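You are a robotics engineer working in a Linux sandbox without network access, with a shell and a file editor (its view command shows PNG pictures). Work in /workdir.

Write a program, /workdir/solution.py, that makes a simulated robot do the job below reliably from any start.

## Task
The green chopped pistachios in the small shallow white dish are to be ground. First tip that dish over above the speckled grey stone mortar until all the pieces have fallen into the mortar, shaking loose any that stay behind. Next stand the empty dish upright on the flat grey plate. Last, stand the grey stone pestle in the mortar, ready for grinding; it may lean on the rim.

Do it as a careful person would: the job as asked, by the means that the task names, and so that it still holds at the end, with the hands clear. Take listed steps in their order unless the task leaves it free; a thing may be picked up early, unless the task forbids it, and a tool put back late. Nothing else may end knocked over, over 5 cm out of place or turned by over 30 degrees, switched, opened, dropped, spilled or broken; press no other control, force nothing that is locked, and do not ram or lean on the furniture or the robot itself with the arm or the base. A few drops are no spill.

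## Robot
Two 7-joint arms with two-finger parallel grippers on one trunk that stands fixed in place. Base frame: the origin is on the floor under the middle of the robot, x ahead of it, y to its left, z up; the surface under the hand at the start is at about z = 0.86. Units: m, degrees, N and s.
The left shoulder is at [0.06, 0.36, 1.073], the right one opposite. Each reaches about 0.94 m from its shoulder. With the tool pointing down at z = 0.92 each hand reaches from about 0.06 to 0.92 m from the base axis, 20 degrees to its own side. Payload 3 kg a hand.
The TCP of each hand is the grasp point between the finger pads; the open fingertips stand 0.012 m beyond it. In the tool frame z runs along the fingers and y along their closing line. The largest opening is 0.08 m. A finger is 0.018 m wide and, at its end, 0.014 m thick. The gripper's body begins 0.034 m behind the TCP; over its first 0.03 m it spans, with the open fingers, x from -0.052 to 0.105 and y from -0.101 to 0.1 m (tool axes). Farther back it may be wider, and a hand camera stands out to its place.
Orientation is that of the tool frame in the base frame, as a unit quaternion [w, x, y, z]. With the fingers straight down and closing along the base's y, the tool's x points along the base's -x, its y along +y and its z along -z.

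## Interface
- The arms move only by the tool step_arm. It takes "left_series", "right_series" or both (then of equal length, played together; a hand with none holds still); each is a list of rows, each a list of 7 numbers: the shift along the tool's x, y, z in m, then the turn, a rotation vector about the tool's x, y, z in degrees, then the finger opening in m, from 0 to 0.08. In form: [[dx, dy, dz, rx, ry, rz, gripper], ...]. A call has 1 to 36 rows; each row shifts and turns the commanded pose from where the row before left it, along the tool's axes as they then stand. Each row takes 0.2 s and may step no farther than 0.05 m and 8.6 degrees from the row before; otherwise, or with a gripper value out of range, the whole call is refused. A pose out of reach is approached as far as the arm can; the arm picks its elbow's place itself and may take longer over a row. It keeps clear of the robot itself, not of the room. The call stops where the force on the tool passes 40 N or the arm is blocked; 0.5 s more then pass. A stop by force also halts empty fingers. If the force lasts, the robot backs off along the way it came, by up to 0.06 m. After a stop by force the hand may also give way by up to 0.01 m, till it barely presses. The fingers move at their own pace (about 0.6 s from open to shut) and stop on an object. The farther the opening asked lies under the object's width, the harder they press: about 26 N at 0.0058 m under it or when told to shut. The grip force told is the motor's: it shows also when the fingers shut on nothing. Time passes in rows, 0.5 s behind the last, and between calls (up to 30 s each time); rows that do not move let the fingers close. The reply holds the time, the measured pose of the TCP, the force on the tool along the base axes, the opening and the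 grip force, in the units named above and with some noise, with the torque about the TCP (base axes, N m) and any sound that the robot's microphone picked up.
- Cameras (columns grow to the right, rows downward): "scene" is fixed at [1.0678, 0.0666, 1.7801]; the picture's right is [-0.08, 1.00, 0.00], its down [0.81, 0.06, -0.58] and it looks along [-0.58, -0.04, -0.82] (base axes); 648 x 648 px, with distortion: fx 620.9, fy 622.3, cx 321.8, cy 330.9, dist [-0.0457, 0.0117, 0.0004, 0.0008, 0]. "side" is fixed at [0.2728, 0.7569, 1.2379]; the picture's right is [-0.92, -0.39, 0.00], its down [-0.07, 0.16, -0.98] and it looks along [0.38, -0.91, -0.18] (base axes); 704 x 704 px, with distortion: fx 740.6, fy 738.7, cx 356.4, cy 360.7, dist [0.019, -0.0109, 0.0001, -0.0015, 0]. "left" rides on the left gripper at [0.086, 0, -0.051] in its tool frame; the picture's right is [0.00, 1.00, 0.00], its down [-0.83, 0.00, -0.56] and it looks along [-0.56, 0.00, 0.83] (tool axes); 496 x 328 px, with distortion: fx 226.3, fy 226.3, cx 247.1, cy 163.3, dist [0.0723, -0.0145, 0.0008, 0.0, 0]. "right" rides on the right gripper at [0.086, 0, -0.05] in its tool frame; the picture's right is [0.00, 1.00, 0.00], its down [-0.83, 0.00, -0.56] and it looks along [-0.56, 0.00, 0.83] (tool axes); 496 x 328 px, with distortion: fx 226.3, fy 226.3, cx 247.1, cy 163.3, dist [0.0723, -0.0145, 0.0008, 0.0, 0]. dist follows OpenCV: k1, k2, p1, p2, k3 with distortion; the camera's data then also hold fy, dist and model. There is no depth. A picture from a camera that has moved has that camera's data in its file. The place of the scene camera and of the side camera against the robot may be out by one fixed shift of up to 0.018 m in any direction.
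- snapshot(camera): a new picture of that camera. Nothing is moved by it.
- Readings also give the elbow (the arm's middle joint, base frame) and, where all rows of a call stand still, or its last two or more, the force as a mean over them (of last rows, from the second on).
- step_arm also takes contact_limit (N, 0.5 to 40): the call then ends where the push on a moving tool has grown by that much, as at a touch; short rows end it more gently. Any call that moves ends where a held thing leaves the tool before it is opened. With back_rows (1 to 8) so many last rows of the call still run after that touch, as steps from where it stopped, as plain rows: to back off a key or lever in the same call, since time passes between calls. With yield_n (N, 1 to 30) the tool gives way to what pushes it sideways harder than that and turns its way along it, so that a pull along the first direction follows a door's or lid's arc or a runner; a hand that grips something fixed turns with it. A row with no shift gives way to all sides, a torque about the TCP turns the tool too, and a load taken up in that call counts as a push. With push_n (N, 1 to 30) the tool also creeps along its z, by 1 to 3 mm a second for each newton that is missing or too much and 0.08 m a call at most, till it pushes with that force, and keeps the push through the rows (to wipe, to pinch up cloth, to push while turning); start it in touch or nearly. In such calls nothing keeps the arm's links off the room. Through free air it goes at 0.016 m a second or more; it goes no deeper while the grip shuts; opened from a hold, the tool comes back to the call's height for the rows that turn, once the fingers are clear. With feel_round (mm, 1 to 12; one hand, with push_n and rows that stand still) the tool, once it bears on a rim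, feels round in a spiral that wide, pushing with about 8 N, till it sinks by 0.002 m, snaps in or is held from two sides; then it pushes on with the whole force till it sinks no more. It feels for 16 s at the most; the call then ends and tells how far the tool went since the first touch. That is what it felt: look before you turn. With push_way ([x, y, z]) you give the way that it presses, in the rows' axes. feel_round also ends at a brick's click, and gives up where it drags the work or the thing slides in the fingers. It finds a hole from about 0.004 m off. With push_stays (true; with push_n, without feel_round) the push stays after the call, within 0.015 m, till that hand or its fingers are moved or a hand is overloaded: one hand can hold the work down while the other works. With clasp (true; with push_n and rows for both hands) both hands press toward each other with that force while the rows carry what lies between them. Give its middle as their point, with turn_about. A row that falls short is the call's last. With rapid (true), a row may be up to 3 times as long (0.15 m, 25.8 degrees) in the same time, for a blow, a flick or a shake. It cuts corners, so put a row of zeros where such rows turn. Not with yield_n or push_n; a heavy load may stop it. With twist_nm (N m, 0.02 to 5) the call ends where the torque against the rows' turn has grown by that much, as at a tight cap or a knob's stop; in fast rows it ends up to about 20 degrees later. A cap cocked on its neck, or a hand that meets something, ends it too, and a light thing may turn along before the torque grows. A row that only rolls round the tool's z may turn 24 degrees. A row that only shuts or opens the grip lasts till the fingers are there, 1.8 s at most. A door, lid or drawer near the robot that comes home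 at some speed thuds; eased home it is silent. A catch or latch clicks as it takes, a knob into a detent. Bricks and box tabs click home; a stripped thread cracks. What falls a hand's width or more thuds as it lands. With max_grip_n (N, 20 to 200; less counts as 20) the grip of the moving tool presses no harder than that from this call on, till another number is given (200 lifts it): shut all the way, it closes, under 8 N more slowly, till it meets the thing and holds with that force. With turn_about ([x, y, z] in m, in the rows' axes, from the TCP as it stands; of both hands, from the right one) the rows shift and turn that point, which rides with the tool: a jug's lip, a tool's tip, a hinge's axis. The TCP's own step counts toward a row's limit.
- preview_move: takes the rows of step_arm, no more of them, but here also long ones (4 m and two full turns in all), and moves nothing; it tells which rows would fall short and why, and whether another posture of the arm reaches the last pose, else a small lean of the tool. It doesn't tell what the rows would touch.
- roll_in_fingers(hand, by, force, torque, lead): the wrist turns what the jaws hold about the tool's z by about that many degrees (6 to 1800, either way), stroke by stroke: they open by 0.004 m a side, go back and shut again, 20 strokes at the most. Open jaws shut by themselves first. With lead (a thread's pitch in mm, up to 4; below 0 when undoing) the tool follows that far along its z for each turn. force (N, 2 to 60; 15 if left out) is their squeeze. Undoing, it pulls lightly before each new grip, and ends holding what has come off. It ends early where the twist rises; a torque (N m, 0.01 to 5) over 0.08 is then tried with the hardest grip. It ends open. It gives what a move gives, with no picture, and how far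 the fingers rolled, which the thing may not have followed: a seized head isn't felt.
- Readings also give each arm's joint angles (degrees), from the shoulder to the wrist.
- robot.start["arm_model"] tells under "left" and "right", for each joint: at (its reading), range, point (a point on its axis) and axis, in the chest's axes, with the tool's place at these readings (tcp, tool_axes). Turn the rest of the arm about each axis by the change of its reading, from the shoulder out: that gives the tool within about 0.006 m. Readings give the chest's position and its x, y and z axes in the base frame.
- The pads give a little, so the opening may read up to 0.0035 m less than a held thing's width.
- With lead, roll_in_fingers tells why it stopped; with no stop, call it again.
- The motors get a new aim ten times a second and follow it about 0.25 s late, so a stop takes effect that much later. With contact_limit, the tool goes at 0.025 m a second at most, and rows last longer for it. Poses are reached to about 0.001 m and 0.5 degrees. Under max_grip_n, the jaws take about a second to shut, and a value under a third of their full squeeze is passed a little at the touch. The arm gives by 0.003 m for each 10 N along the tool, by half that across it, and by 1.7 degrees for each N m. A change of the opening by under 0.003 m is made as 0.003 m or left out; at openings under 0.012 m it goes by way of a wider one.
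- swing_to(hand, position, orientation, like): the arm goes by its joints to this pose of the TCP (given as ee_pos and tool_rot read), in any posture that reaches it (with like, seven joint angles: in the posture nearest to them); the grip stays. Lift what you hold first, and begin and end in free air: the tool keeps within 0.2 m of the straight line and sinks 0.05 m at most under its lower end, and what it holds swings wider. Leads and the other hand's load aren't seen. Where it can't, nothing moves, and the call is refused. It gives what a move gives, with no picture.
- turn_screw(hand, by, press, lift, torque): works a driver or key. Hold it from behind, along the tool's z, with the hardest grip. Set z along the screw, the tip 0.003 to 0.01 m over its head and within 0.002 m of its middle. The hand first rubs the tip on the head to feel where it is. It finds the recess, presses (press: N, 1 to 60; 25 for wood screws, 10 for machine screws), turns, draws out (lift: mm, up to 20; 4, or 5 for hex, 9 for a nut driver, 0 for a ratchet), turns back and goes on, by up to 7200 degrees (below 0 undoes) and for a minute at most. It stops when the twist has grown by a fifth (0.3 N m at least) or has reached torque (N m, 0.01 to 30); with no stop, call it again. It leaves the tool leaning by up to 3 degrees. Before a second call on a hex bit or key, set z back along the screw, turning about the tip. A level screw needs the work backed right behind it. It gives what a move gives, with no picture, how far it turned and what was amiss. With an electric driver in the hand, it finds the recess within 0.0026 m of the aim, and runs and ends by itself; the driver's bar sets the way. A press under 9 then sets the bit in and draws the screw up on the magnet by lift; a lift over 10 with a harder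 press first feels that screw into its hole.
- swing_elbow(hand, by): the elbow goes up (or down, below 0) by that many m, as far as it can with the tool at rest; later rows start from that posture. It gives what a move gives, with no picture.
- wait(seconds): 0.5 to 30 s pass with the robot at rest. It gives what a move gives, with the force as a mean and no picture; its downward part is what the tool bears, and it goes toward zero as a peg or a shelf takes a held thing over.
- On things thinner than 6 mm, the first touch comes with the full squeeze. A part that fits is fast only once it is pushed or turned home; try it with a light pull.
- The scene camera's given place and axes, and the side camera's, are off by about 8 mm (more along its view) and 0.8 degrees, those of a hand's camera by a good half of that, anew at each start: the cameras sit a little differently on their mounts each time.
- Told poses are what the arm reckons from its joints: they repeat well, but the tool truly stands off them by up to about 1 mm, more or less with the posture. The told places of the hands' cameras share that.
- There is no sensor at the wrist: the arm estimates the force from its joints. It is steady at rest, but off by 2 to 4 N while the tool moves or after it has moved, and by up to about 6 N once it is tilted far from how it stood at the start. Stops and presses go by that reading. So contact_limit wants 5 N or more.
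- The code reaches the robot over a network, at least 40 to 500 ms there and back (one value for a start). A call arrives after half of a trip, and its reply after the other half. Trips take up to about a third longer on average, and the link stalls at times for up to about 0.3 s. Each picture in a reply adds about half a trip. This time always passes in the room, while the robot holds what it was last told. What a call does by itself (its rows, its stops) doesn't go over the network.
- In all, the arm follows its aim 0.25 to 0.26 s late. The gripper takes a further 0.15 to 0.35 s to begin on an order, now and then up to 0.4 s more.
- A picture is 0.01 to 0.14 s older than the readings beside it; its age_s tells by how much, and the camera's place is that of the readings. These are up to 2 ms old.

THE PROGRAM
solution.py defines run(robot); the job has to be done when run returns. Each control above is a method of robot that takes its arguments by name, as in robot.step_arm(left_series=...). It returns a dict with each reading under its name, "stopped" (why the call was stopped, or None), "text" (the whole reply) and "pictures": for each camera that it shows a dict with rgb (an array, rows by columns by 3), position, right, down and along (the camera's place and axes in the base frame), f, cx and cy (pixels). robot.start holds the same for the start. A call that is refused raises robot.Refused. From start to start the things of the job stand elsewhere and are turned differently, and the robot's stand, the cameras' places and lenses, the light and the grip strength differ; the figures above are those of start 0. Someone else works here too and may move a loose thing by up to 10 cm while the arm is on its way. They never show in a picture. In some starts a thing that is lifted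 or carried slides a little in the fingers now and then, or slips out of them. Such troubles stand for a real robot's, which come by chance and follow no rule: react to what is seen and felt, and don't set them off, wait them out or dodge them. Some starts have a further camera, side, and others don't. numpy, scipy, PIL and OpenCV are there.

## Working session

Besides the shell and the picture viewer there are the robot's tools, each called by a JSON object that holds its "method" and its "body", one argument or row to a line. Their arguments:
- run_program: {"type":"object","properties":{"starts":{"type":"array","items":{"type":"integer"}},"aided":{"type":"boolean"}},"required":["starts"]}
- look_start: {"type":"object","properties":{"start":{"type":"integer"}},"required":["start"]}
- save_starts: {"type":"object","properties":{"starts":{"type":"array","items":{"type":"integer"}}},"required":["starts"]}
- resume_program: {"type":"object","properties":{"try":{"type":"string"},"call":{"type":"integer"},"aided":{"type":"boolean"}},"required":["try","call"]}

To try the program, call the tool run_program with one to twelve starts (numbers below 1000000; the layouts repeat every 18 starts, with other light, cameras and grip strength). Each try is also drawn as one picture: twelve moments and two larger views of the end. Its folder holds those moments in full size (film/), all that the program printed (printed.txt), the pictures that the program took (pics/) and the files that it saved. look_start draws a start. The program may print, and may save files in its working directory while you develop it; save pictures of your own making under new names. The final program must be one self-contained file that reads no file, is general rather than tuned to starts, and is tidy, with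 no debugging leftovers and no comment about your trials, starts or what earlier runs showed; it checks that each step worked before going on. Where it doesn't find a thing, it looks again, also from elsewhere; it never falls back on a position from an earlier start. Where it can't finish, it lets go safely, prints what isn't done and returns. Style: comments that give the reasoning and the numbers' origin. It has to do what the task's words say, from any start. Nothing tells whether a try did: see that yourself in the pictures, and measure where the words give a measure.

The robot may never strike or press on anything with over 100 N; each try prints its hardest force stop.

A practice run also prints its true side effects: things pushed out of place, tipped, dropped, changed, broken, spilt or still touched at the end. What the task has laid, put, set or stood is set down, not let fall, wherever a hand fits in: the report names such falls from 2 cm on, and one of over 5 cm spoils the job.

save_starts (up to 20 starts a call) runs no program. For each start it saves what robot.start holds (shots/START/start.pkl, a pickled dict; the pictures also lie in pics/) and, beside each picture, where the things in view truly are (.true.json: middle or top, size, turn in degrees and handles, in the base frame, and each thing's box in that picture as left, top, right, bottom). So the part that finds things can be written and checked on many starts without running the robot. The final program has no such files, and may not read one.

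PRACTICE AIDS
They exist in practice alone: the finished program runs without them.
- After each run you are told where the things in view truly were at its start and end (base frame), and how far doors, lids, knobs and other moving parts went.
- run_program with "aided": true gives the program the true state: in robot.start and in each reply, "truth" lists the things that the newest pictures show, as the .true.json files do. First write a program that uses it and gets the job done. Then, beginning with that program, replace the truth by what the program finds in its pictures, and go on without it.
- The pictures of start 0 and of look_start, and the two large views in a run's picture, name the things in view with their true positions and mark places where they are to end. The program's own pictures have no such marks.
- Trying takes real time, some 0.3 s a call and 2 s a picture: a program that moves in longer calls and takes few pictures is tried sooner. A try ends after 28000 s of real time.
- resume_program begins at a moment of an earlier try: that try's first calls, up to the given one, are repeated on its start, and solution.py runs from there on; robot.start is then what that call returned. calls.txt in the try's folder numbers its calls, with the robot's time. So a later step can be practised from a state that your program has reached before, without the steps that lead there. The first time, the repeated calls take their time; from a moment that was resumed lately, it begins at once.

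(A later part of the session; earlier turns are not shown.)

```bash
cd /workdir; cat src/e_job.py
```

```text
# ---------------------------------------------------------------- the table, and getting about over it

CELL = 0.005
CELLS = on_table(places(CELL)).reshape(*[len(np.arange(low, high, CELL)) for low, high in AREA], 3)
LOW_CLUTTER, TALL_CLUTTER = 0.05, 0.125         # heights taken for small things, and for those over 0.14 m wide
CLOSE_LOOK = 0.36                               # from farther off, a camera's error of aim can shift a fit by over 0.005
SPILL = 5                                       # cells with crumbs in them; about ten pieces
PASSAGE = TABLE + 0.13                          # what travels stays above this: over the mortar and tall clutter


def disc(radius):
    return cv2.getStructuringElement(cv2.MORPH_ELLIPSE, (2 * round(radius / CELL) + 1,) * 2)


def distances(mask):
    """For each cell, how far off the nearest marked one is."""
    return ndimage.distance_transform_edt(~mask) * CELL if mask.any() else np.ones(mask.shape)


def cell_values(grid, points):
    return ndimage.map_coordinates(grid, np.moveaxis(points[..., :2] - CELLS[0, 0, :2], -1, 0) / CELL, order=1, mode='nearest')


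def middle(name, place):
    return place[:3, 3] + place[:3, 0] * (PESTLE_MIDDLE if name == 'pestle' else 0)


def moved(name, before, after):
    return apart(*[carried(place, COLUMNS[name][:, :3]) for place in (before, after)]).max()


def blocked(tools, target, centres, radii):
    """For cameras on tools at these poses: the share of a target's surroundings that is out of view or behind balls."""
    eyes = carried(tools, CAMERA[None])
    rays = target + heading(np.arange(0.0, 360, 45)) * 0.07 + UP * 0.04 - eyes
    sight = tools[:, None, :3, :3] @ SIGHT
    offsets = centres.reshape(-1, 3) - eyes[:, :, None]
    along = (dot(offsets, rays[:, :, None]) / dot(rays, rays)[:, :, None]).clip(0, 1)
    behind = norm(offsets - along * rays[:, :, None], axis=-1).reshape(len(tools), -1, len(centres), len(radii)) < radii
    astray = (angle_between(rays, sight) > 24) | (norm(rays, axis=-1) > 0.58)
    return (behind.any(-1) | astray[..., None]).mean((1, 2))


class Workplace:
    """What is known of the things and the arms, how it is kept up to date, and how the arms get about."""

    def __init__(self, robot):
        self.robot = robot
        self.arms = [Arm(robot, 'left'), Arm(robot, 'right')]
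        self.at = {}                            # pose of each thing, as last seen standing
        self.doubted = set()                    # things that have to be looked for before the next step
        self.missed_at = {name: [] for name in RESTING}     # places at which a look did not show the thing
        self.stopped_at = []                    # tool poses at which a hand met something unforeseen
        self.holder = self.hold = None          # the arm that holds a thing, and its Hold
        self.as_taken = self.in_hand = None     # that thing's pose in the tool frame, at first and now
        self.tipped = self.spilt = self.pestle_raised = False
        self.low_clutter = self.tall_clutter = self.inland = np.ones(CELLS.shape[:2])

    @property
    def held(self):
        return self.hold.name if self.hold else None

    def slipped(self):
        return self.hold is not None and self.holder.width < self.hold.widths[0] / 2

    def other(self, arm):
        return self.arms[arm is self.arms[0]]

    def offset(self, name, other):
        """Level distance between two things."""
        return apart(self.at[name][:3, 3], self.at[other][:3, 3]) if name in self.at and other in self.at else np.inf

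    def view(self, arm, picture=None):
        """A hand camera's picture, with the robot's own parts left out."""
        picture = picture or self.robot.snapshot(camera=arm.side)['pictures'][arm.side]
        view = View(picture, arm.pose[:3, :3] @ arm.camera_shift)
        view.hide_balls(*self.other(arm).body())
        view.hide_balls(*[part[:FINGERS] for part in arm.body()])
        return view

    def views(self):
        return [self.view(arm) for arm in self.arms]

    def survey(self):
        """Set the hand cameras right, find the four things and map the rest of the table."""
        views = []
        for arm in self.arms:
            picture = self.robot.start['pictures'].get(arm.side) or self.robot.snapshot(camera=arm.side)['pictures'][arm.side]
            arm.camera_shift = camera_shift(View(picture), arm.pose, arm.width)
            views.append(self.view(arm, picture))
        unseen = [name for name in RESTING if not self.sight(name, views)]
        self.map_table(views + [view for name in unseen for view in self.locate(name)])

    def find(self, name, view, near):
        """The best fit of a thing in a view, and its score, which is 1 or more for a sure one."""
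        # Stone would be taken for stone and the filled mortar for the dish, and the dish may stand on the plate.
        other = {'pestle': 'mortar', 'dish': 'mortar' if self.tipped else None, 'plate': 'dish'}.get(name)
        bodies = [hull(other, self.at[other])] if other in self.at and other != self.held else []
        if name == 'pestle' and self.pestle_raised:
            place, score = find_pestle_in_mortar(view, self.at['mortar'])
            if score >= 1:
                return place, score
            # A shaft that sticks out of the mortar would pass for a pestle on the table behind it.
            bodies.append(carried(combine(self.at['mortar'], YAWS, leaning(np.array([10, 30, 50]))), X[None] * 0.14)[:, 0])
        if self.held:
            bodies.append(hull(self.held, self.holder.pose @ self.in_hand))
        view = view.without(bodies, 0.85 if near is None or name == 'dish' else 0.55)
        if name == 'dish':
            on_plate = 'plate' in self.at and near is not None and apart(near, self.at['plate'][:3, 3]) < PLATE_R
            return find_dish(view, near, not self.tipped, PLATE_FLOOR * on_plate)
        if name == 'pestle':
            return find_pestle(view, near, self.at.get(name, np.zeros((4, 4))), self.pestle_raised)
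        return (find_mortar if name == 'mortar' else find_plate)(view, near)

    def sight(self, name, views, near=None):
        """Search these views for a thing, the nearest or clearest first, and note its place if it shows."""
        if near is None:
            fits = sorted((self.find(name, view, near) for view in views), key=lambda fit: -fit[1])
        else:
            fits = (self.find(name, view, near) for view in sorted(views, key=lambda view: norm(view.eye - near)))
        for place, score in fits:
            if score >= 1:
                self.at[name] = place
                self.doubted.discard(name)
                return True
        # A pestle may roll far, and nothing else on the table looks like it.
        return name == 'pestle' and near is not None and self.sight(name, views)

    def locate(self, name):
        """Look for a thing from here, from several sides of its last place, and all over the table; gives the views."""
        last = [middle(name, self.at[name])] if name in self.at else []
        if last and self.sight(name, views := self.views(), last[0]):
            return views
        tried = [arm.aim[:3, 3] for arm in self.arms]
        for number, spot in enumerate(last * 3 + list(on_table(lattice((0.6, 0.8), (0.2, 0.0, -0.25))))):
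            paths = shift(on_table(spot)) @ lookouts([0.33, 0.40], [10, 25, 40])
            # Seen along its shaft, a pestle shows little.
            end_on = (paths[:, 0, :3, :3] @ SIGHT @ self.at[name][:3, 0]) ** 2 if name == 'pestle' and last else 0
            options = []
            for arm in self.arms:
                if arm is not self.holder:
                    centres, radii = self.other(arm).body()
                    costs = self.rate(arm, paths, OPEN) + 5 * blocked(paths[:, 0], spot, centres[None], radii)
                    costs += 4 * np.exp(-cdist(paths[:, 0, :3, 3], tried) / 0.08).sum(1) + 4 * end_on
                    options += zip(costs, itertools.repeat(arm), paths)
            with contextlib.suppress(OutOfReach):
                arm = self.set_out(options)[1]
                tried.append(arm.aim[:3, 3])
                if self.sight(name, views := [self.view(arm)], spot if number < 3 * len(last) else None):
                    return views
        raise Failure(f'the {name} cannot be found')

    def check(self, name, *views):
        """Look whether a thing is still in its place, right before a move that depends on that."""
        before = self.at[name]
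        # A thing that was twice found unmoved after it did not show is merely hidden from here.
        confirmed = sum(moved(name, before, place) < 0.015 for place in self.missed_at[name]) >= 2
        for view in views:
            place, score = self.find(name, view, middle(name, before))
            if score >= 1:
                gone = moved(name, before, place) > 0.02
                if gone or norm(view.eye - place[:3, 3]) < CLOSE_LOOK:
                    self.at[name] = place
                if gone:
                    raise Trouble(f'the {name} is no longer where it was')
                return
            # A half hidden thing fits less well; but by chance the best fit would hardly land on the old place.
            confirmed |= score > 0.1 and moved(name, before, place) < 0.012
        if not confirmed:
            self.missed_at[name].append(before)
            self.doubted.add(name)
            raise Trouble(f'the {name} does not show where it was')

    def check_grip(self):
        """Feel that the thing is still held, and see how a dish now sits in the fingers; gives the view."""
        arm = self.holder
        if self.slipped():
            raise Trouble(f'the {self.held} has slipped out')
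        view = self.view(arm)
        if self.held == 'dish':
            self.in_hand = fit_held_dish(view, arm.pose, self.as_taken)
        self.note_spill(view.without([hull(self.held, arm.pose @ self.in_hand), hull('mortar', self.at['mortar'])], 1))
        return view

    def note_spill(self, view):
        """Look for pieces on the bare table.  Seen at a slant, clutter covers some of the table behind it."""
        covered = 0.02 + LOW_CLUTTER * apart(CELLS, view.eye) / (view.eye[2] - TABLE)
        seen, crumbs = view.sample(CELLS[np.minimum(self.low_clutter, self.inland) > covered], view.crumbs)
        self.spilt |= np.sum(seen * crumbs) > SPILL

    def map_table(self, views):
        """Mark as clutter what no view shows as bare table, and measure the bare room round the mortar."""
        bare = np.zeros(CELLS.shape[:2], bool)
        busy = bare.copy()
        for view in views:
            seen, plain = view.sample(CELLS, view.plain)
            # Specks and veins go first; closing then fills the outlines of white bowls.
            rough = cv2.morphologyEx((seen & (plain < 0.5)).astype(np.uint8), cv2.MORPH_OPEN, np.ones((2, 2)))
            rough = cv2.morphologyEx(rough, cv2.MORPH_CLOSE, disc(0.015)) > 0
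            bare |= seen & ~rough
            for name, place in self.at.items():
                view.hide(hull(name, place))
            busy |= rough & view.sample(CELLS)[0]
        clutter = cv2.morphologyEx((busy & ~bare).astype(np.uint8), cv2.MORPH_OPEN, disc(0.01))      # drops the table's edges
        self.low_clutter = distances(clutter > 0)
        self.tall_clutter = distances(cv2.morphologyEx(cv2.morphologyEx(clutter, cv2.MORPH_CLOSE, disc(0.04)), cv2.MORPH_OPEN, disc(0.07)) > 0)
        # The table top is taken to be the hull of the bare patch that the mortar stands in.
        patches = ndimage.label(distances(~bare) > 0.012)[0]
        counts = np.bincount(patches[apart(CELLS, self.at['mortar'][:3, 3]) < 0.15], minlength=2)
        top = np.zeros(bare.shape, np.uint8)
        if patches.any():
            cv2.fillConvexPoly(top, cv2.convexHull(cv2.findNonZero((patches == counts[1:].argmax() + 1).astype(np.uint8))), 1)
        self.inland = distances(top == 0) - distances(top > 0)

    def obstacles(self, gone=None):
        """(name, top, radius) of the columns of the things that stand on the table."""
        for name in sorted((self.at.keys() & COLUMNS.keys()) - {gone, self.held}):
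            for x, y, z, radius in COLUMNS[name]:
                yield name, (self.at[name] @ [x, y, 0, 1])[:3] + UP * z, radius

    def room(self, points, gone=None):
        """How much bare table there is round these points."""
        return np.min([cell_values(np.minimum(self.low_clutter, self.inland), points)]
                      + [apart(points, top) - radius for _, top, radius in self.obstacles(gone)], 0)

    def rate(self, arm, paths, opening, target=None, gone=None, joints=None, avoid=None):
        """A cost for each tool path, infinite if it is out of reach or hits something.

        The fingers may come near the target and the plate under a dish; the thing that is gone (or held) is not in the way.
        """
        postures, costs = arm.postures(paths, joints)
        centres, radii = arm.balls(postures, opening)
        height = centres[..., 2]
        gaps = height - TABLE - radii
        gaps[..., :FINGERS] = np.inf
        for name, top, radius in self.obstacles(gone):
            gap = np.hypot((apart(centres, top) - radius).clip(0), (height - top[2]).clip(0)) - radii
            first = FINGERS if name == target or (name, target) == ('plate', 'dish') else 0
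            gaps[..., first:] = np.minimum(gaps, gap)[..., first:]
        gaps = gaps.min(1)
        costs += np.where(gaps.min(1) < 0.002, np.inf, np.exp(-gaps.clip(0) / 0.012).sum(1))
        # The clutter's heights are only assumed, so it makes a path dear but not impossible.
        for grid, top, weight in ((self.low_clutter, LOW_CLUTTER, 1.0), (self.tall_clutter, TALL_CLUTTER, 0.2)):
            gaps = np.hypot(cell_values(grid, centres), (height - TABLE - top).clip(0)) - radii
            costs += weight * np.exp(-gaps.min(1).clip(-0.015) / 0.012).sum(1)
        for place in self.stopped_at:
            costs += 5 * (np.abs(paths - place) < [0.1, 0.1, 0.1, 0.02]).all((2, 3)).any(1)      # within 6 degrees and 0.02 m
        if avoid is not None:
            gaps = np.array([(cdist(path.reshape(-1, 3), avoid[0]) - avoid[1] - np.tile(radii, len(path))[:, None]).min() for path in centres])
            costs += np.where(gaps < 0.025, np.inf, 2 * np.exp(-gaps.clip(0) / 0.04))
        return costs

    def travel_height(self, arm):
        """How high the TCP has to be for whatever hangs from the hand to pass over everything."""
        below = arm.aim[2, 3] - hull(self.held, arm.aim @ self.in_hand)[:, 2].min() if arm is self.holder else 0.03
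        return max([PASSAGE] + [top[2] + 0.04 for _, top, _ in self.obstacles()]) + below

    def way_to(self, arm, path, avoid=None):
        """The better way to a path's first pose; None if there is none."""
        ways = arm.ways_to(path[0], self.travel_height(arm))
        _, costs = arm.postures(np.concatenate([ways[:, 1:], [path] * 2], 1), arm.joints)
< truncated lines 264-340 >
... + np.degrees(np.arccos(min(abs(grip[:3, 1] @ ideal[:3, 1]), 1)))
                    # The camera sees most of a pestle from its thin end.
                    costs = costs + outlook(arm, grip) + 0.03 * askew + 0.5 * (name == 'pestle' and grip[0, 0] < 0)
                    options += [(cost, arm, self.at[name] @ path, grip, path) for cost, path in zip(costs, choices)]
        _, arm, _, grip, path = self.set_out(options, watched)
        arm.grip(hold.opening)
        for pace in (STEADY, GENTLE):
            self.check(name, self.view(arm))
            arm.go(self.at[name] @ path[1], pace)
        self.doubted.add(name)
        path = self.at[name] @ path
        if arm.move(path[2], GENTLE, contact_limit=TOUCH + 2) and norm((arm.pose - path[2])[:3, 3]) > 0.003:
            self.stopped_at.append(arm.pose)
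            raise Trouble(f'the hand was stopped on its way to the {name}')
        arm.grip(0.0, max_grip_n=hold.squeeze)
        if hold is BY_RIM:
            path = self.better_pinch(arm, path)
        if not hold.widths[0] < arm.width < hold.widths[1]:
            raise Trouble(f'the grip on the {name} reads {arm.width:.4f} m')
        self.doubted.discard(name)
        self.holder, self.hold, self.way_up = arm, hold, path
        self.as_taken = self.in_hand = inv(swung(grip) if hold is BY_THIN_END else grip)
        self.pestle_raised |= hold is BY_THIN_END
        arm.go(path[3:], GENTLE)

    def better_pinch(self, arm, path):
        """Pinch again higher if a fingertip is wedged in the bend, or half a flat on; gives the path so changed."""
        dish = self.at['dish']
        for low, high, choices in ((BY_RIM.widths[1], 0.012, lambda: [path @ back(0.002)]),
                                   (BY_RIM.widths[0], ASTRIDE, lambda: (dish @ spin(UP, [FLAT / 2, -FLAT / 2]) @ inv(dish))[:, None] @ path)):
            if low < arm.width < high:
                paths = np.array(choices())
                costs = self.rate(arm, paths[:, 2:], BY_RIM.opening, 'dish', joints=arm.joints)
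                if np.isfinite(costs.min()):
                    path = paths[costs.argmin()]
                    arm.grip(BY_RIM.opening)
                    arm.go(path[2], GENTLE)
                    arm.grip(0.0)
        return path

    def check_pinch(self):
        """A dish is not safe to pour from once it has rolled onto a flat, or slid by nearly half of the pads' 0.012 m."""
        slide = (carried(self.in_hand, -DISH_R * X[None]) - carried(self.as_taken, -DISH_R * X[None]))[0, 2]
        if self.regrips < 4 and (slide > 0.005 or self.holder.width < ON_FLAT):
            self.regrips += 1
            raise BadGrip('the dish has shifted in the fingers')

    def check_swing(self):
        """See how the raised pestle sits in the fingers, while it shows against the table and not against the mortar."""
        arm = self.holder
        self.in_hand = fit_held_pestle(self.check_grip().without([hull('mortar', self.at['mortar'])], 0.5), arm.pose, self.as_taken)
        if angle_between(self.in_hand[:3, 0], self.as_taken[:3, 0]) > 30:
            raise BadGrip('the pestle has not swung upright')

    def carry(self, goal, paths):
        """Bring the held thing to the start of the best of these paths, and give that path."""
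        tools = self.tools(goal, paths)
        costs = self.rate(self.holder, tools, self.holder.width, goal) + makeshift(paths)
        costs += 0.002 * norm(rotation_vector(tools[:, 0] @ inv(self.holder.aim)), axis=1)
        return self.set_out(zip(costs, itertools.repeat(self.holder), tools, paths), goal if goal in COLUMNS else None)[3]

    def check_both(self, goal):
        """Look at the held thing and at its goal, which the idle hand's camera watches too."""
        own = self.check_grip()
        if goal in COLUMNS:
            self.check(goal, own, self.view(self.other(self.holder)))

    def lower(self, goal, place, leeway):
        """Down till the held thing is felt to stand, or has gone by the leeway beyond where it should."""
        target = self.tools(goal, place)
        self.holder.move(shift(unit((target - self.holder.aim)[:3, 3]) * leeway) @ target, FEELING, contact_limit=TOUCH)
        if self.slipped():
            raise Trouble(f'the {self.held} has slipped out')
        above = (self.holder.pose - target)[2, 3]
        if above > leeway + 0.008:
            self.doubted |= {goal} & COLUMNS.keys()
            raise Trouble(f'the {self.held} touched something {above:.3f} m too high')

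    def release(self):
        arm, hold = self.holder, self.hold
        self.at[hold.name] = arm.pose @ self.in_hand
        self.doubted.add(hold.name)
        self.holder = self.hold = None
        arm.grip(hold.opening)
        arm.move(arm.aim @ back(0.05), (0.01, 3))
        arm.go(arm.raised(arm.aim, max(self.travel_height(arm), arm.aim[2, 3] + 0.03)), STEADY)
        return arm

    def set_down(self, goal, paths):
        path = self.carry(goal, paths)
        for pace in (STEADY, GENTLE):
            self.check_both(goal)
            self.holder.go(self.tools(goal, path[1]), pace)
        self.lower(goal, path[2], 0.003)
        return self.release()

    def let_go(self, for_reach):
        """Lay the pestle back as it was taken; stand the dish on a bare spot that is near, or that both arms reach well."""
        arm = self.holder
        if self.held == 'dish':
            way = apart(CELLS, (arm.aim @ self.in_hand)[:3, 3])
            reach = np.max([apart(CELLS, each.shoulder) for each in self.arms], 0).clip(0.72)
            worth = 5 * self.room(CELLS).clip(max=0.10) - (reach + 0.2 * way if for_reach else way)
            self.at['spot'] = shift(CELLS.reshape(-1, 3)[worth.argmax()])
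            self.set_down('spot', settings())
        elif self.held:
            # Till the bulb is down, the hand makes up for a swing that differs from the planned one.
            way_down = self.way_up[:1:-1].copy()
            way_down[:3] = way_down[:3] @ self.as_taken @ inv(self.in_hand)
            self.set_out([(0, arm, way_down)])
            arm.move(way_down, GENTLE, contact_limit=2 * TOUCH)
            self.in_hand = inv(arm.pose) @ self.at['pestle']
            self.release()

    def raising_costs(self, places):
        """How ill these places of the lying pestle suit its raising: by reach, by room, and by the table's edge.

        Should it slip, it topples in the plane of its swing, with its middle up to 0.09 m behind or 0.14 m ahead of
        the bulb's place, and may then bounce and roll.
        """
        paths = np.concatenate(places[:, None, None] @ np.concatenate([raisings(grip) for grip in BY_THIN_END.grips]))
        reach = [self.rate(arm, paths, BY_THIN_END.opening, gone='pestle').reshape(len(places), -1).min(1) for arm in self.arms]
        edge = cell_values(self.inland, carried(places, np.outer([-0.09, 0.14], X))).min(1)
        return np.min(reach, 0).clip(max=20) + 2 * np.exp(-self.room_round(places) / 0.03) + 100 * (EDGE_ROOM - edge).clip(0)

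    def room_round(self, places):
        """The least bare room round the lying pestle at each of these places."""
        return np.min(self.room(carried(places, np.outer(PESTLE_BALLS[:, 0], X)), 'pestle') - PESTLE_BALLS[:, 1], -1)

    def slide_pestle(self, gain):
        """Draw the pestle over bare table to a place from which raising it costs less by at least the gain."""
        start = self.at['pestle']
        ends = start @ SLIDES
        costs = self.raising_costs(ends) - self.raising_costs(start[None])
        room = self.room_round(np.array([between(start, end, [0.25, 0.5, 0.75, 1]) for end in ends])).min(1)
        costs[(costs > -gain) | (room < min(self.room_round(start), 0.015))] = np.inf
        # Held by the bulb, the pestle trails its thin end on the table, so it can only be pulled.
        sideways = np.where(angle_between(SLIDES[:, :3, 3], -X) > 35, np.inf, 1.0)
        self.take(BY_ANY_PART, lambda arm, grip: costs + (sideways if grip[0, 3] < PESTLE_BALANCE / 2 else 0))
        self.slides += 1
        self.release()

    def pour(self):
        if not self.held:
            self.take(BY_RIM, lambda arm, grip: self.outlook(arm, 'dish', grip, 'mortar', pourings())
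                      + min(self.outlook(arm, 'dish', grip, 'plate', platings()), 5), 'mortar')
        arm = self.holder
        self.check_grip()
        self.check_pinch()
        path = self.carry('mortar', pourings())
        self.check_both('mortar')
        self.check_pinch()
        arm.go(self.tools('mortar', path[:LAST_LOOK + 1]), (0.012, 5))
        self.check_both('mortar')
        self.check_pinch()
        self.tipped = True
        # Slowly, so that the pieces trickle over the lip and do not bounce out.
        arm.go(self.tools('mortar', path[LAST_LOOK:]), (0.006, 2.5))
        self.pours += 1
        for stroke in (*SHAKES, None):
            self.empty = green_area(self.check_grip(), arm.pose @ self.in_hand) < ONE_PIECE
            if self.empty or not stroke:
                break
            # Straight up and down, so that what comes loose falls into the mortar.
            arm.play(shift(np.outer([stroke, 0] * 4, UP)) @ self.tools('mortar', path[-1]))
        arm.go(self.tools('mortar', path[LAST_LOOK:][::-1]), BRISK)
        self.check_both('mortar')

    def stand_dish(self):
        if not self.held:
            self.take(BY_RIM, lambda arm, grip: min(self.outlook(arm, 'dish', grip, 'plate', platings()), 50), 'plate')
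        view = self.view(self.set_down('plate', platings()))
        self.doubted.add('plate')
        # From above, the whole inside shows.
        self.check('dish', view)
        self.doubted.discard('dish')
        self.empty = green_area(view, self.at['dish']) < ONE_PIECE

    def stand_pestle(self):
        if not self.held and self.at['pestle'][2, 0] > 0.5:
            self.take(BY_TOP, lambda arm, grip: self.outlook(arm, 'pestle', grip, 'mortar', standings()), 'mortar')
        elif not self.held:
            if self.slides < 3:
                with contextlib.suppress(OutOfReach):
                    return self.slide_pestle(SLIDE_GAIN)
            try:
                self.take(BY_THIN_END, lambda arm, grip: self.outlook(arm, 'pestle', swung(grip), 'mortar', standings()), 'mortar')
            except OutOfReach:
                return self.slide_pestle(-np.inf)
            self.check_swing()
            self.holder.grip(0.0, max_grip_n=FULL_SQUEEZE)
        arm = self.holder
        path = self.carry('mortar', standings())
        self.check_both('mortar')
        arm.go(self.tools('mortar', path[0]), STEADY)
        arm.go(self.tools('mortar', path[1]), GENTLE, contact_limit=TOUCH)
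        self.check_both('mortar')
        arm.go(self.tools('mortar', path[1:3]), GENTLE)
        # Pieces under the bulb, and how far the pestle has slid in the fingers, are hard to see: so much leeway.
        self.lower('mortar', path[3], 0.010)
        self.release()

    def inspect(self):
        """With the hands clear, look at everything once more, and so from another side."""
        self.retire()
        self.doubted |= RESTING.keys()
        self.inspected = True

    def dish_on_plate(self):
        """The plate's flat floor is 0.055 m in radius."""
        return self.held != 'dish' and self.offset('dish', 'plate') < 0.045

    def pestle_stands(self):
        return self.held != 'pestle' and self.offset('pestle', 'mortar') < MORTAR_BORE and self.at['pestle'][2, 0] > 0.5

    def next_step(self):
        if not self.empty and self.pours < POURS:
            return self.pour
        if not self.dish_on_plate():
            return self.stand_dish
        return self.inspect if self.pestle_stands() else self.stand_pestle

    def recover(self, trouble):
        """Back out of a step that went wrong."""
        if self.holder:
            self.holder.grip(0.0)               # right after a slip, the fingers are still closing
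        if self.slipped():
            self.at[self.held] = self.holder.pose @ self.in_hand
            self.doubted.add(self.held)
            self.holder = self.hold = None
        if self.hold is BY_ANY_PART:
            self.release()
        for arm in self.arms:
            if arm is self.holder:
                if self.held == 'dish':
                    dish = arm.aim @ self.in_hand
                    arm.move(pose(turn(UP, twist(dish)), dish[:3, 3] + UP * 0.01) @ inv(self.in_hand), STEADY)
                arm.move(arm.raised(arm.aim, self.travel_height(arm)), STEADY)
            elif arm.aim[2, 3] < PASSAGE:
                arm.grip(min(max(arm.opening, arm.width + 0.015), OPEN))
                arm.move(arm.aim @ back(PASSAGE + 0.03 - arm.aim[2, 3]), STEADY)
        if isinstance(trouble, BadGrip):
            self.let_go(isinstance(trouble, OutOfReach))
        if isinstance(trouble, OutOfReach):
            self.retire()

    def retire(self):
        """Empty hands go back to where they began; one may have to wait for the other."""
        for arm in self.arms * 2:
            if arm is not self.holder:
                arm.swing_home()

    def work(self):
        self.survey()
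        last = None
        for _ in range(ROUNDS):
            try:
                if last:
                    self.recover(last)
                last = None
                for name in sorted(self.doubted):
                    self.locate(name)
                step = self.next_step()
                if step == self.inspect and self.inspected:
                    return
                self.inspected = False
                step()
            except Trouble as trouble:
                print(f'Trying again: {trouble}.')
                last = trouble
        raise Failure('too many steps went wrong')

    def abandon(self):
        """Put down what is held: in a good place if that can be done, else on whatever is under it."""
        try:
            self.recover(BadGrip())
        except Trouble:
            if self.holder:
                self.holder.move(shift(UP * (TABLE + 0.02 - self.holder.aim[2, 3])) @ self.holder.aim, GENTLE, contact_limit=TOUCH)
                with contextlib.suppress(Trouble):
                    self.release()


def run(robot):
    job = Job(robot)
    try:
        job.work()
    except (Failure, Trouble) as failure:
        print(f'Giving up: {failure}.')
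        job.abandon()
    job.retire()
    undone = [words for done, words in ((job.empty, 'the dish is not empty'),
                                        (not job.spilt, 'some pistachios lie on the table'),
                                        (job.dish_on_plate() and 'dish' not in job.doubted, 'the dish is not on the plate'),
                                        (job.pestle_stands() and 'pestle' not in job.doubted, 'the pestle does not stand in the mortar'))
              if not done]
    print(f'Not done: {"; ".join(undone)}.' if undone else 'The job is done.')
```

```bash
cd /workdir; sed -n 262,342p src/e_job.py; cat src/d_paths.py
```

```text
        ways = arm.ways_to(path[0], self.travel_height(arm))
        _, costs = arm.postures(np.concatenate([ways[:, 1:], [path] * 2], 1), arm.joints)
        if avoid is not None:
            costs += self.rate(arm, ways[:, 1:], arm.opening, joints=arm.joints, avoid=avoid)
        return ways[costs.argmin()] if np.isfinite(costs.min()) else None

    def stand_by(self, arm, busy, way, path, watched):
        """Bring the idle arm out of the busy one's way and path, and to where it has the watched thing in view."""
        centres, radii = busy.balls(busy.postures(np.concatenate([way, path])[None], busy.joints)[0][0], busy.opening)
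        if arm is self.holder:
            # It must not tilt what it holds.
            spots = [arm.aim, *[pose(arm.aim[:3, :3], spot[:3, 3]) for spot in (arm.rest, arm.aside)]]
        else:
            spots = [arm.aim, arm.rest, arm.aside]
            if watched:
                spots += list((shift(self.at[watched][:3, 3]) @ lookouts([0.38, 0.48], [30, 45]))[:, 0])
        spots = np.array(spots)
        costs = self.rate(arm, spots[:, None], arm.opening, avoid=(centres.reshape(-1, 3), np.tile(radii, len(centres))))
        costs += 2 * norm((spots - arm.aim)[:, :3, 3], axis=1) + 0.5 * (np.arange(len(spots)) > 0)
        if watched:
            costs += 5 * blocked(spots, self.at[watched][:3, 3], centres[len(way):], radii)
        for index in np.argsort(costs)[:8]:
            if not np.isfinite(costs[index]):
                break
            if index == 0:
                return True
            own_way = self.way_to(arm, spots[index:index + 1], busy.body())
            if own_way is not None and arm.reaches(own_way):
                arm.go([*own_way, spots[index]], BRISK)
                return True
        return False

    def set_out(self, options, watched=None):
        """Go to the start of the cheapest (cost, arm, tool path, ...) that the robot can follow, and give that option."""
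        for option in sorted((option for option in options if np.isfinite(option[0])), key=lambda option: option[0])[:10]:
            arm, path = option[1:3]
            way = self.way_to(arm, path)
            if way is not None and self.stand_by(self.other(arm), arm, way, path, watched) and arm.reaches(np.concatenate([way, path])):
                arm.go([*way, path[0]], BRISK)
                return option
        raise OutOfReach('there is no way for the hand to its next place')


# ---------------------------------------------------------------- the job

ROUNDS = 25                                     # steps in all, repeated ones included
POURS = 3                                       # what sticks through so many is left in the dish
SHAKES = (0.02, 0.035, 0.045)                   # ever longer strokes
EDGE_ROOM = 0.08                                # so far a fallen pestle may bounce and roll
SLIDE_GAIN = 3                                  # a slide has to be worth as much as 0.03 m more room to the edge
ONE_PIECE = 1.5                                 # square mm of green; a piece is 3 mm or more across


class Job(Workplace):

    def __init__(self, robot):
        super().__init__(robot)
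        self.pours = self.regrips = self.slides = 0
        self.empty = self.inspected = False
        self.way_up = None                      # the tool path by which the held thing was taken

    def tools(self, goal, paths, in_hand=None):
        """The tool poses that take the held thing along paths to a goal."""
        return self.at[goal] @ paths @ inv(self.in_hand if in_hand is None else in_hand)

    def outlook(self, arm, name, grip, goal, paths):
        """Cost of the best path on to a goal, if the thing is taken with this grip."""
        return np.min(self.rate(arm, self.tools(goal, paths, inv(grip)), 0.01, goal, gone=name) + makeshift(paths))

    def take(self, hold, outlook, watched=None):
        """Pick a thing up with the arm and grip that suit both its place and the outlook on what comes next."""
        name, ideal = hold.name, hold.grips[0]
        paths = np.array([hold.paths(grip) for grip in hold.grips])
        options = []
        for arm in self.arms:
            rated = self.rate(arm, self.at[name] @ np.concatenate(paths), hold.opening, name).reshape(paths.shape[:2])
            for grip, choices, costs in zip(hold.grips, paths, rated):
                if np.isfinite(costs.min()):
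                    askew = angle_between(grip[:3, 2], ideal[:3, 2]) + np.degrees(np.arccos(min(abs(grip[:3, 1] @ ideal[:3, 1]), 1)))
                    # The camera sees most of a pestle from its thin end.
                    costs = costs + outlook(arm, grip) + 0.03 * askew + 0.5 * (name == 'pestle' and grip[0, 0] < 0)


# ---------------------------------------------------------------- grips and paths

# A path is a row of key poses of the held thing (or of the empty tool) in the frame of the thing it leads to.
# The functions give many paths that are all the same to the task, but not to the arm.
YAWS = spin(UP, np.arange(0.0, 360, 15))[:, None]
# Level moves that a lying pestle may be given, in its own frame.
SLIDES = shift(np.concatenate([length * heading(np.arange(0.0, 360, 30)) for length in (0.07, 0.12)]) @ turn(Y, PESTLE_SLOPE))

# Tipping: (angle, the lip's place ahead of the mortar's middle, its height over the rim).  The lip stays as low
# as the foot of the dish, and later the palm, allow, and a little short because the pieces fall forward.
TIPPING = np.array([(0, 0.030, 0.065), (25, 0.015, 0.045), (50, 0.0, 0.032), (70, -0.008, 0.025), (90, -0.010, 0.025),
                    (105, -0.010, 0.040), (118, -0.008, 0.054), (128, -0.005, 0.070)])
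LAST_LOOK = 2                                   # index of the last angle at which no piece falls yet
PESTLE_SWING = 70                               # so far its weight turns the pestle in a light pinch
PESTLE_LEAN = 22                                # off plumb: under 19 the bulb slides off the wall, over 26 it may skid
SWING_ERROR = 12                                # the swing is seen no better than this


def back(distance):
    """A step back along the fingers."""
    return shift(UP * -distance)


def reaching(grip):
    """Tool poses over the thing, just short of it, and on it."""
    return [grip @ back(0.135), grip @ back(0.04), grip]


def liftings(grip):
    return YAWS @ np.array([*reaching(grip), shift(UP * 0.03) @ grip])


def swung(grip, angle=PESTLE_SWING):
    """The grip once the pestle has swung about its knob."""
    return shift(X * PESTLE_KNOB) @ spin(Y, angle) @ shift(X * -PESTLE_KNOB) @ grip


def raisings(grip):
    """The fingers lift the thin end in an arc about the bulb, till the pestle is plumb.

    At first the bulb stays on the table and the pestle turns in the pinch.  For the rest, where its weight has
    little lever, it hangs free and the hand turns with it.
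    """
    rise, lift = np.array([(15, 0), (30, 0), (45, 0.001), (58, 0.003), (PESTLE_SWING, 0.010), (90 + PESTLE_SLOPE, 0.020)]).T
    return np.array([[*reaching(grip), *shift(np.outer(lift, UP)) @ spin(Y, -rise) @ swung(grip, rise.clip(max=PESTLE_SWING))]])


def uprootings(grip):
    return spin(X, np.arange(0.0, 360, 30))[:, None] @ np.array([*reaching(grip), shift(X * 0.02) @ grip])


def slidings(grip):
    """The pestle is eased off the table by 3 mm and drawn along."""
    eased = shift(UP * 0.003) @ grip
    return np.array([[*reaching(grip), eased, *between(eased, slide @ eased, [0.5, 1]), slide @ grip] for slide in SLIDES])


class Hold(NamedTuple):
    """A way to take a thing."""
    name: str
    grips: np.ndarray                           # tool poses in the thing's frame; the first is the ideal
    paths: Callable                             # from a grip to the tool paths that take the thing with it
    opening: float                              # on the way in and out
    widths: tuple                               # what a good grip reads; the pads give by up to 0.003
    squeeze: float = FULL_SQUEEZE


# The dish is wider than the jaws open, so they pinch its wall, leaning as the wall does.  With the TCP level with
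# the rim the inner fingertip ends just over the bend to the floor.  A sideways lean adds reach.  The lightest
# squeeze is ample for so light a dish, and jolts the pieces least should the pinch give and catch again.
BY_RIM = Hold('dish', combine(shift([-DISH_R, 0, 0.0015]), spin(Y, -DISH_WALL), spin(UP, [90, -90]), DOWN,
                              [back(-0.0018), spin(Y, -18), spin(Y, 18)]), liftings, 0.018, (0.0012, 0.0055), LIGHT_SQUEEZE)
# The wall has 14 flats.  On a flat the pinch reads 0.0028 and lets the dish slide; astride the edge between two
# it reads 0.0043 and holds far better.
FLAT, ON_FLAT, ASTRIDE = 360 / 14, 0.0032, 0.0038
# Taken by the knob, the pestle (3 N) pulls with 0.2 N m.  The lightest pinch holds about a third of that, so it
# works as a hinge in which the bulb stays down.  The fingertips pass 0.002 to 0.005 m over the table.
BY_THIN_END = Hold('pestle', combine(shift([PESTLE_KNOB - 0.007, 0, 0.0015]), spin(Y, [0, 8, -8, 16, -15, 24]),
                                     spin(UP, [180, 0]), DOWN), raisings, 0.056, (0.021, 0.033), LIGHT_SQUEEZE)
# A pestle that stands on end is taken from above.
BY_TOP = Hold('pestle', combine(shift(X * (PESTLE_KNOB + 0.001)), spin(Y, [90, 70, 110]), DOWN), uprootings, 0.066, (0.021, 0.033))
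# If the thin end is too far off, or too near the mortar for the palm, the pestle is first moved by another part.
BY_ANY_PART = Hold('pestle', combine(shift([(PESTLE_BALANCE, 0, 0.005), (0.005, 0, 0.003)]), spin(UP, [0, 25, -25]),
                                     spin(Y, [0, 12, -12]), spin(X, [0, 9, -9]), spin(UP, [180, 0]), DOWN),
                   slidings, 0.066, (0.021, 0.042))


def pourings():
    """The lip opposite the grip goes down: no finger is in the way, and the weight does not twist the pinch."""
    angle, ahead, height = TIPPING.T
    return YAWS @ shift(np.outer(ahead, X) + np.outer(MORTAR_H + height, UP)) @ spin(Y, angle) @ shift(X * -DISH_R)


def settings(height=0.0, short=0.0):
    """The dish comes from the side of the grip down on a surface at this height, so much short of the middle."""
    return YAWS @ shift([(-short - 0.03, 0, height + 0.12), (-short, 0, height + 0.025), (-short, 0, height)]) @ RESTING['dish']


def platings():
    """The plate's floor is flat to 0.055 m from its middle, so the foot may stand 0.02 m off it to spare reach."""
    return np.concatenate([settings(PLATE_FLOOR), settings(PLATE_FLOOR, 0.02)])


def standings():
    """The pestle goes plumb into the bore, leans till its shaft lies on the rim, and slides down to the floor.

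    The hand leans less than that, and the rim turns the pestle the rest of the way in the pinch: so no gap is left,
    through which it would fall and kick the bulb away.  It may lean either way in that hinge, and to spare reach it
    may lean already as it goes in, with room to swing back.
    """
    leant = leaning(PESTLE_LEAN) @ shift(np.outer([0.018, 0], X)) @ swung(pose(), -SWING_ERROR)
    bulbs = np.outer([MORTAR_H + 0.025 + BULB, MORTAR_FLOOR + 0.03 + BULB], UP)
    paths = [YAWS @ np.concatenate([pose(turn(Y, lean - 90), bulbs - X * room), leant]) for lean, room in ((0, 0), (PESTLE_LEAN, 0.012))]
    return np.concatenate([path @ spin(X, roll) for path in paths for roll in (0, 180)])


def makeshift(paths):
    """A cost for each path, by how far it departs from the first in the thing's tilt at the start and place at the end."""
    return 0.15 * angle_between(paths[:, 0, 2, :3], paths[0, 0, 2, :3]) + 25 * norm(paths[:, -1, :2, 3], axis=1)


def lookouts(distances, slants):
    """Tool poses from which the camera has the origin in its line of sight."""
    return combine(YAWS[::2], spin(Y, slants), shift(np.outer(distances, UP)), spin(Y, SIGHT_ANGLE), spin(UP, 180), DOWN,
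                   shift(-CAMERA))[:, None]
```

```bash
cd /workdir; cat src/a_head.py; grep -n "^def \|^class " src/b_vision.py; sed -n '/^def find_pestle(/,/^def find_pestle_in/p' src/b_vision.py
```

```text
"""Tip the pistachios into the mortar, stand the dish on the plate, stand the pestle in the mortar.

The things are found by fitting their known shapes to the pictures.  Every move is chosen among many
candidates by a model of the arm, and every step is checked by sight or touch before the next begins.
Lengths are in m, angles in degrees, places in the base frame unless said otherwise.
"""
import contextlib
import copy
import itertools
from functools import cached_property
from typing import Callable, NamedTuple

import cv2
import numpy as np
from numpy.linalg import inv, norm
from scipy import ndimage
from scipy.spatial.distance import cdist
from scipy.spatial.transform import Rotation

# ---------------------------------------------------------------- the things, as measured in pictures

TABLE = 0.86                                    # height of the table top, from the robot's data
AREA = ((0.35, 1.10), (-0.62, 0.62))            # x and y range of the table top that the hands reach
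DISH_R, DISH_H = 0.0413, 0.0295                 # crest of the dish's rim: radius, height over its foot
DISH_RINGS = np.array([(0.0420, 0.0), (0.0425, -0.001), (0.0405, -0.0095), (0.0355, -0.0185), (0.025, -0.0295)])
DISH_WALL = 16                                  # the upper wall leans outward by this much
MORTAR_R, MORTAR_H, MORTAR_BORE = 0.065, 0.090, 0.049
MORTAR_FLOOR = 0.024                            # inner floor over the table
MORTAR_RINGS = np.array([(0.064, 0.0875), (0.065, 0.078), (0.0632, 0.058), (0.0557, 0.036), (0.041, 0.002)])
PLATE_R, PLATE_H, PLATE_FLOOR = 0.0995, 0.019, 0.006
# The pestle is 0.151 long.  As a chain of balls: (distance from the middle of its bulb, radius).
PESTLE_BALLS = np.array([(0.000, 0.0190), (0.009, 0.0193), (0.021, 0.0180), (0.033, 0.0160), (0.045, 0.0143),
                         (0.057, 0.0135), (0.069, 0.0135), (0.081, 0.0138), (0.093, 0.0142), (0.105, 0.0146),
                         (0.118, 0.0143)])
BULB = 0.0195                                   # height of the bulb's middle over what it rests on
PESTLE_MIDDLE, PESTLE_BALANCE = 0.0565, 0.048   # from the bulb to half its length, and to where it balances
PESTLE_KNOB = 0.122                             # from the bulb to the thickest place of the thin end
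PESTLE_SLOPE = 2.4                              # a lying pestle's axis dips so much toward the thin end

PAD = (0.009, 0.0108, -0.0042, 0.0095)          # a dark finger pad: half width, z of its tip and back, thickness

X, Y, UP = np.eye(3)


# ---------------------------------------------------------------- geometry

def unit(v):
    return v / np.maximum(norm(v, axis=-1, keepdims=True), 1e-9)


def dot(a, b):
    return np.sum(a * b, axis=-1, keepdims=True)


def heading(angle):
    """Level unit vector(s) at this angle from the base's x."""
    a = np.radians(angle)
    return np.stack([np.cos(a), np.sin(a), np.zeros_like(a)], -1)


def bearing(v):
    return np.degrees(np.arctan2(v[..., 1], v[..., 0]))


def turn(axis, angle):
    """Rotation matrix (or matrices) about an axis, by Rodrigues' formula."""
    cross = np.cross(np.eye(3), unit(np.asarray(axis, float))[..., None, :])
    angle = np.radians(angle)[..., None, None]
    return np.eye(3) + np.sin(angle) * cross + (1 - np.cos(angle)) * (cross @ cross)


def angle_between(a, b):
    return np.degrees(np.arccos(np.clip(dot(unit(a), unit(b))[..., 0], -1, 1)))


def on_table(xy, height=0.0):
    xy = np.asarray(xy, float)[..., :2]
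    return np.concatenate([xy, np.full(xy.shape[:-1] + (1,), TABLE + height)], -1)


def apart(a, b):
    """Level distance."""
    return norm(np.asarray(a)[..., :2] - np.asarray(b)[..., :2], axis=-1)


def lattice(*axes):
    return np.stack(np.meshgrid(*axes, indexing='ij'), -1).reshape(-1, len(axes))


def ramp(x, zero, one):
    return np.clip((x - zero) / (one - zero), 0, 1)


def pose(rotation=np.eye(3), position=(0.0, 0.0, 0.0)):
    """4 x 4 transform(s); the arguments broadcast."""
    matrix = np.zeros(np.broadcast_shapes(np.shape(rotation)[:-2], np.shape(position)[:-1]) + (4, 4))
    matrix[..., :3, :3], matrix[..., :3, 3], matrix[..., 3, 3] = rotation, position, 1
    return matrix


def shift(position):
    return pose(position=position)


def spin(axis, angle):
    return pose(turn(axis, angle))


def carried(transform, points):
    """Points (n x 3) as moved by the transform(s)."""
    return points @ np.swapaxes(transform[..., :3, :3], -1, -2) + transform[..., None, :3, 3]


def rotation_vector(matrix):
    return Rotation.from_matrix(matrix[..., :3, :3]).as_rotvec(degrees=True)


def between(start, end, fractions):
    """Poses on the straight way from one pose to another."""
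    fractions = np.asarray(fractions)[:, None]
    turned = Rotation.from_rotvec(fractions * rotation_vector(inv(start) @ end), degrees=True).as_matrix()
    return pose(start[:3, :3] @ turned, start[:3, 3] + fractions * (end - start)[:3, 3])


def twist(matrix):
    """The part of a rotation that is about the z axis."""
    return np.degrees(np.arctan2(matrix[..., 1, 0] - matrix[..., 0, 1], matrix[..., 0, 0] + matrix[..., 1, 1]))


def combine(*choices):
    """All products that take one transform from each choice."""
    products = np.eye(4)[None]
    for choice in choices:
        products = (products[:, None] @ np.reshape(choice, (-1, 4, 4))).reshape(-1, 4, 4)
    return products


# Each thing has a frame.  Mortar and plate: at the middle of the foot.  Dish: at the middle of the rim, with x
# away from the grip.  Pestle: in the bulb, with x along the shaft.  At rest they lie so over their spot:
RESTING = {'mortar': pose(), 'plate': pose(), 'dish': shift(UP * DISH_H),
           'pestle': shift([-PESTLE_MIDDLE, 0, BULB]) @ spin(Y, PESTLE_SLOPE)}
# Upright cylinders that enclose them: (x, y, z of the top, radius).
COLUMNS = {'mortar': np.array([(0, 0, MORTAR_H, MORTAR_R)]), 'plate': np.array([(0, 0, PLATE_H, PLATE_R)]),
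           'dish': np.array([(0, 0, 0, DISH_R + 0.001)]), 'pestle': PESTLE_BALLS @ [(1, 0, 0, 0), (0, 0, 1, 1)]}
DEPTHS = {'mortar': MORTAR_H, 'plate': PLATE_H, 'dish': DISH_H, 'pestle': 2 * BULB}


def hull(name, place):
    """Points round a thing's columns, whose hull covers it."""
    tops, radii = COLUMNS[name][:, :3], COLUMNS[name][:, 3]
    rings = (tops[:, None] + heading(np.arange(0.0, 360, 30)) * (radii[:, None, None] + 0.006)).reshape(-1, 3)
    return carried(place, np.concatenate([rings + UP * 0.004, rings - UP * (DEPTHS[name] + 0.004)]))


def leaning(lean):
    """The pestle in the mortar's frame: bulb on the floor, and shaft so far off plumb against the edge of the bore."""
    angle = np.radians(lean)
    height = MORTAR_FLOOR + BULB
    offset = MORTAR_BORE - (MORTAR_H - height) * np.tan(angle) - PESTLE_BALLS[:, 1].min() / np.cos(angle)
    return pose(turn(Y, np.subtract(lean, 90)), np.multiply.outer(offset, X) + UP * height)
7:def blur(image, sigma):
11:class View:
136:def climb(score, guess, step, rounds):
151:def search(score, candidates, step, rounds, tries=3, spacing=0.04):
162:def places(step, near=None, within=0.13):
170:def across(view, points, normals, width, *maps):
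177:def step_across(view, points, normals, width, image):
184:def circle(view, centres, axes, radius, count):
195:def stone_score(view, points, normals, core, width):
205:def stone_evidence(view, points, normals, core, width):
218:def round_outline(view, poses, rings, count):
236:def mortar_outline(view, xy, count):
240:def find_mortar(view, near):
256:def find_plate(view, near):
278:def pestle_outline(view, poses):
292:def pestle_evidence(view, poses, coarse):
296:def pestle_score(view, poses):
300:def find_pestle(view, near, last, on_end):
328:def find_pestle_in_mortar(view, mortar):
349:def find_dish(view, near, filled, base):
377:def fit_held_dish(view, tool, as_taken):
394:def fit_held_pestle(view, tool, as_taken):
401:def green_area(view, dish):
407:def camera_shift(view, tool, opening):
def find_pestle(view, near, last, on_end):
    """The pestle on the table.  Its bulb is blunt, so once it has been raised it may also stand there on end."""
    def lying(fits):
        return pose(turn(UP, fits[:, 2]), on_table(fits)) @ RESTING['pestle']

    def upright(fits):
        return pose(turn(Y, -90), on_table(fits, BULB))

    def rate(poses):
        return lambda fits, coarse: pestle_evidence(view, poses(fits), coarse)

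    spots = places(0.008, near)
    seen, stone = view.sample(on_table(spots, BULB), view.stone)
    spots = spots[seen & (stone > 0.4)]
    if not len(spots):
        return pose(), 0.0
    angles, step = np.arange(0.0, 180, 12), (0.004, 0.004, 5)
    fit, _ = search(rate(lying), np.column_stack([np.repeat(spots, len(angles), 0), np.tile(angles, len(spots))]), step, 2)
    # The lattice is too coarse for a close look along the shaft, so the last pose is tried as well.
    guesses = [fit, fit + [0, 0, 180]] + ([] if near is None else [(*near[:2], bearing(last[:3, 0]))])
    poses = lying(np.array([climb(rate(lying), guess, step, 4)[0] for guess in guesses]))
    if on_end:
        poses = np.concatenate([poses, upright(search(rate(upright), spots, step[:2], 4)[0][None])])
    # Its shadow may pass for the bulb; so if both ends fit about alike, it is taken to point as it last did.
    best = np.argmax(pestle_evidence(view, poses, 1 / 8) + 0.025 * poses[:, :3, 0] @ last[:3, 0])
    return poses[best], pestle_score(view, poses)[best]


def find_pestle_in_mortar(view, mortar):
```

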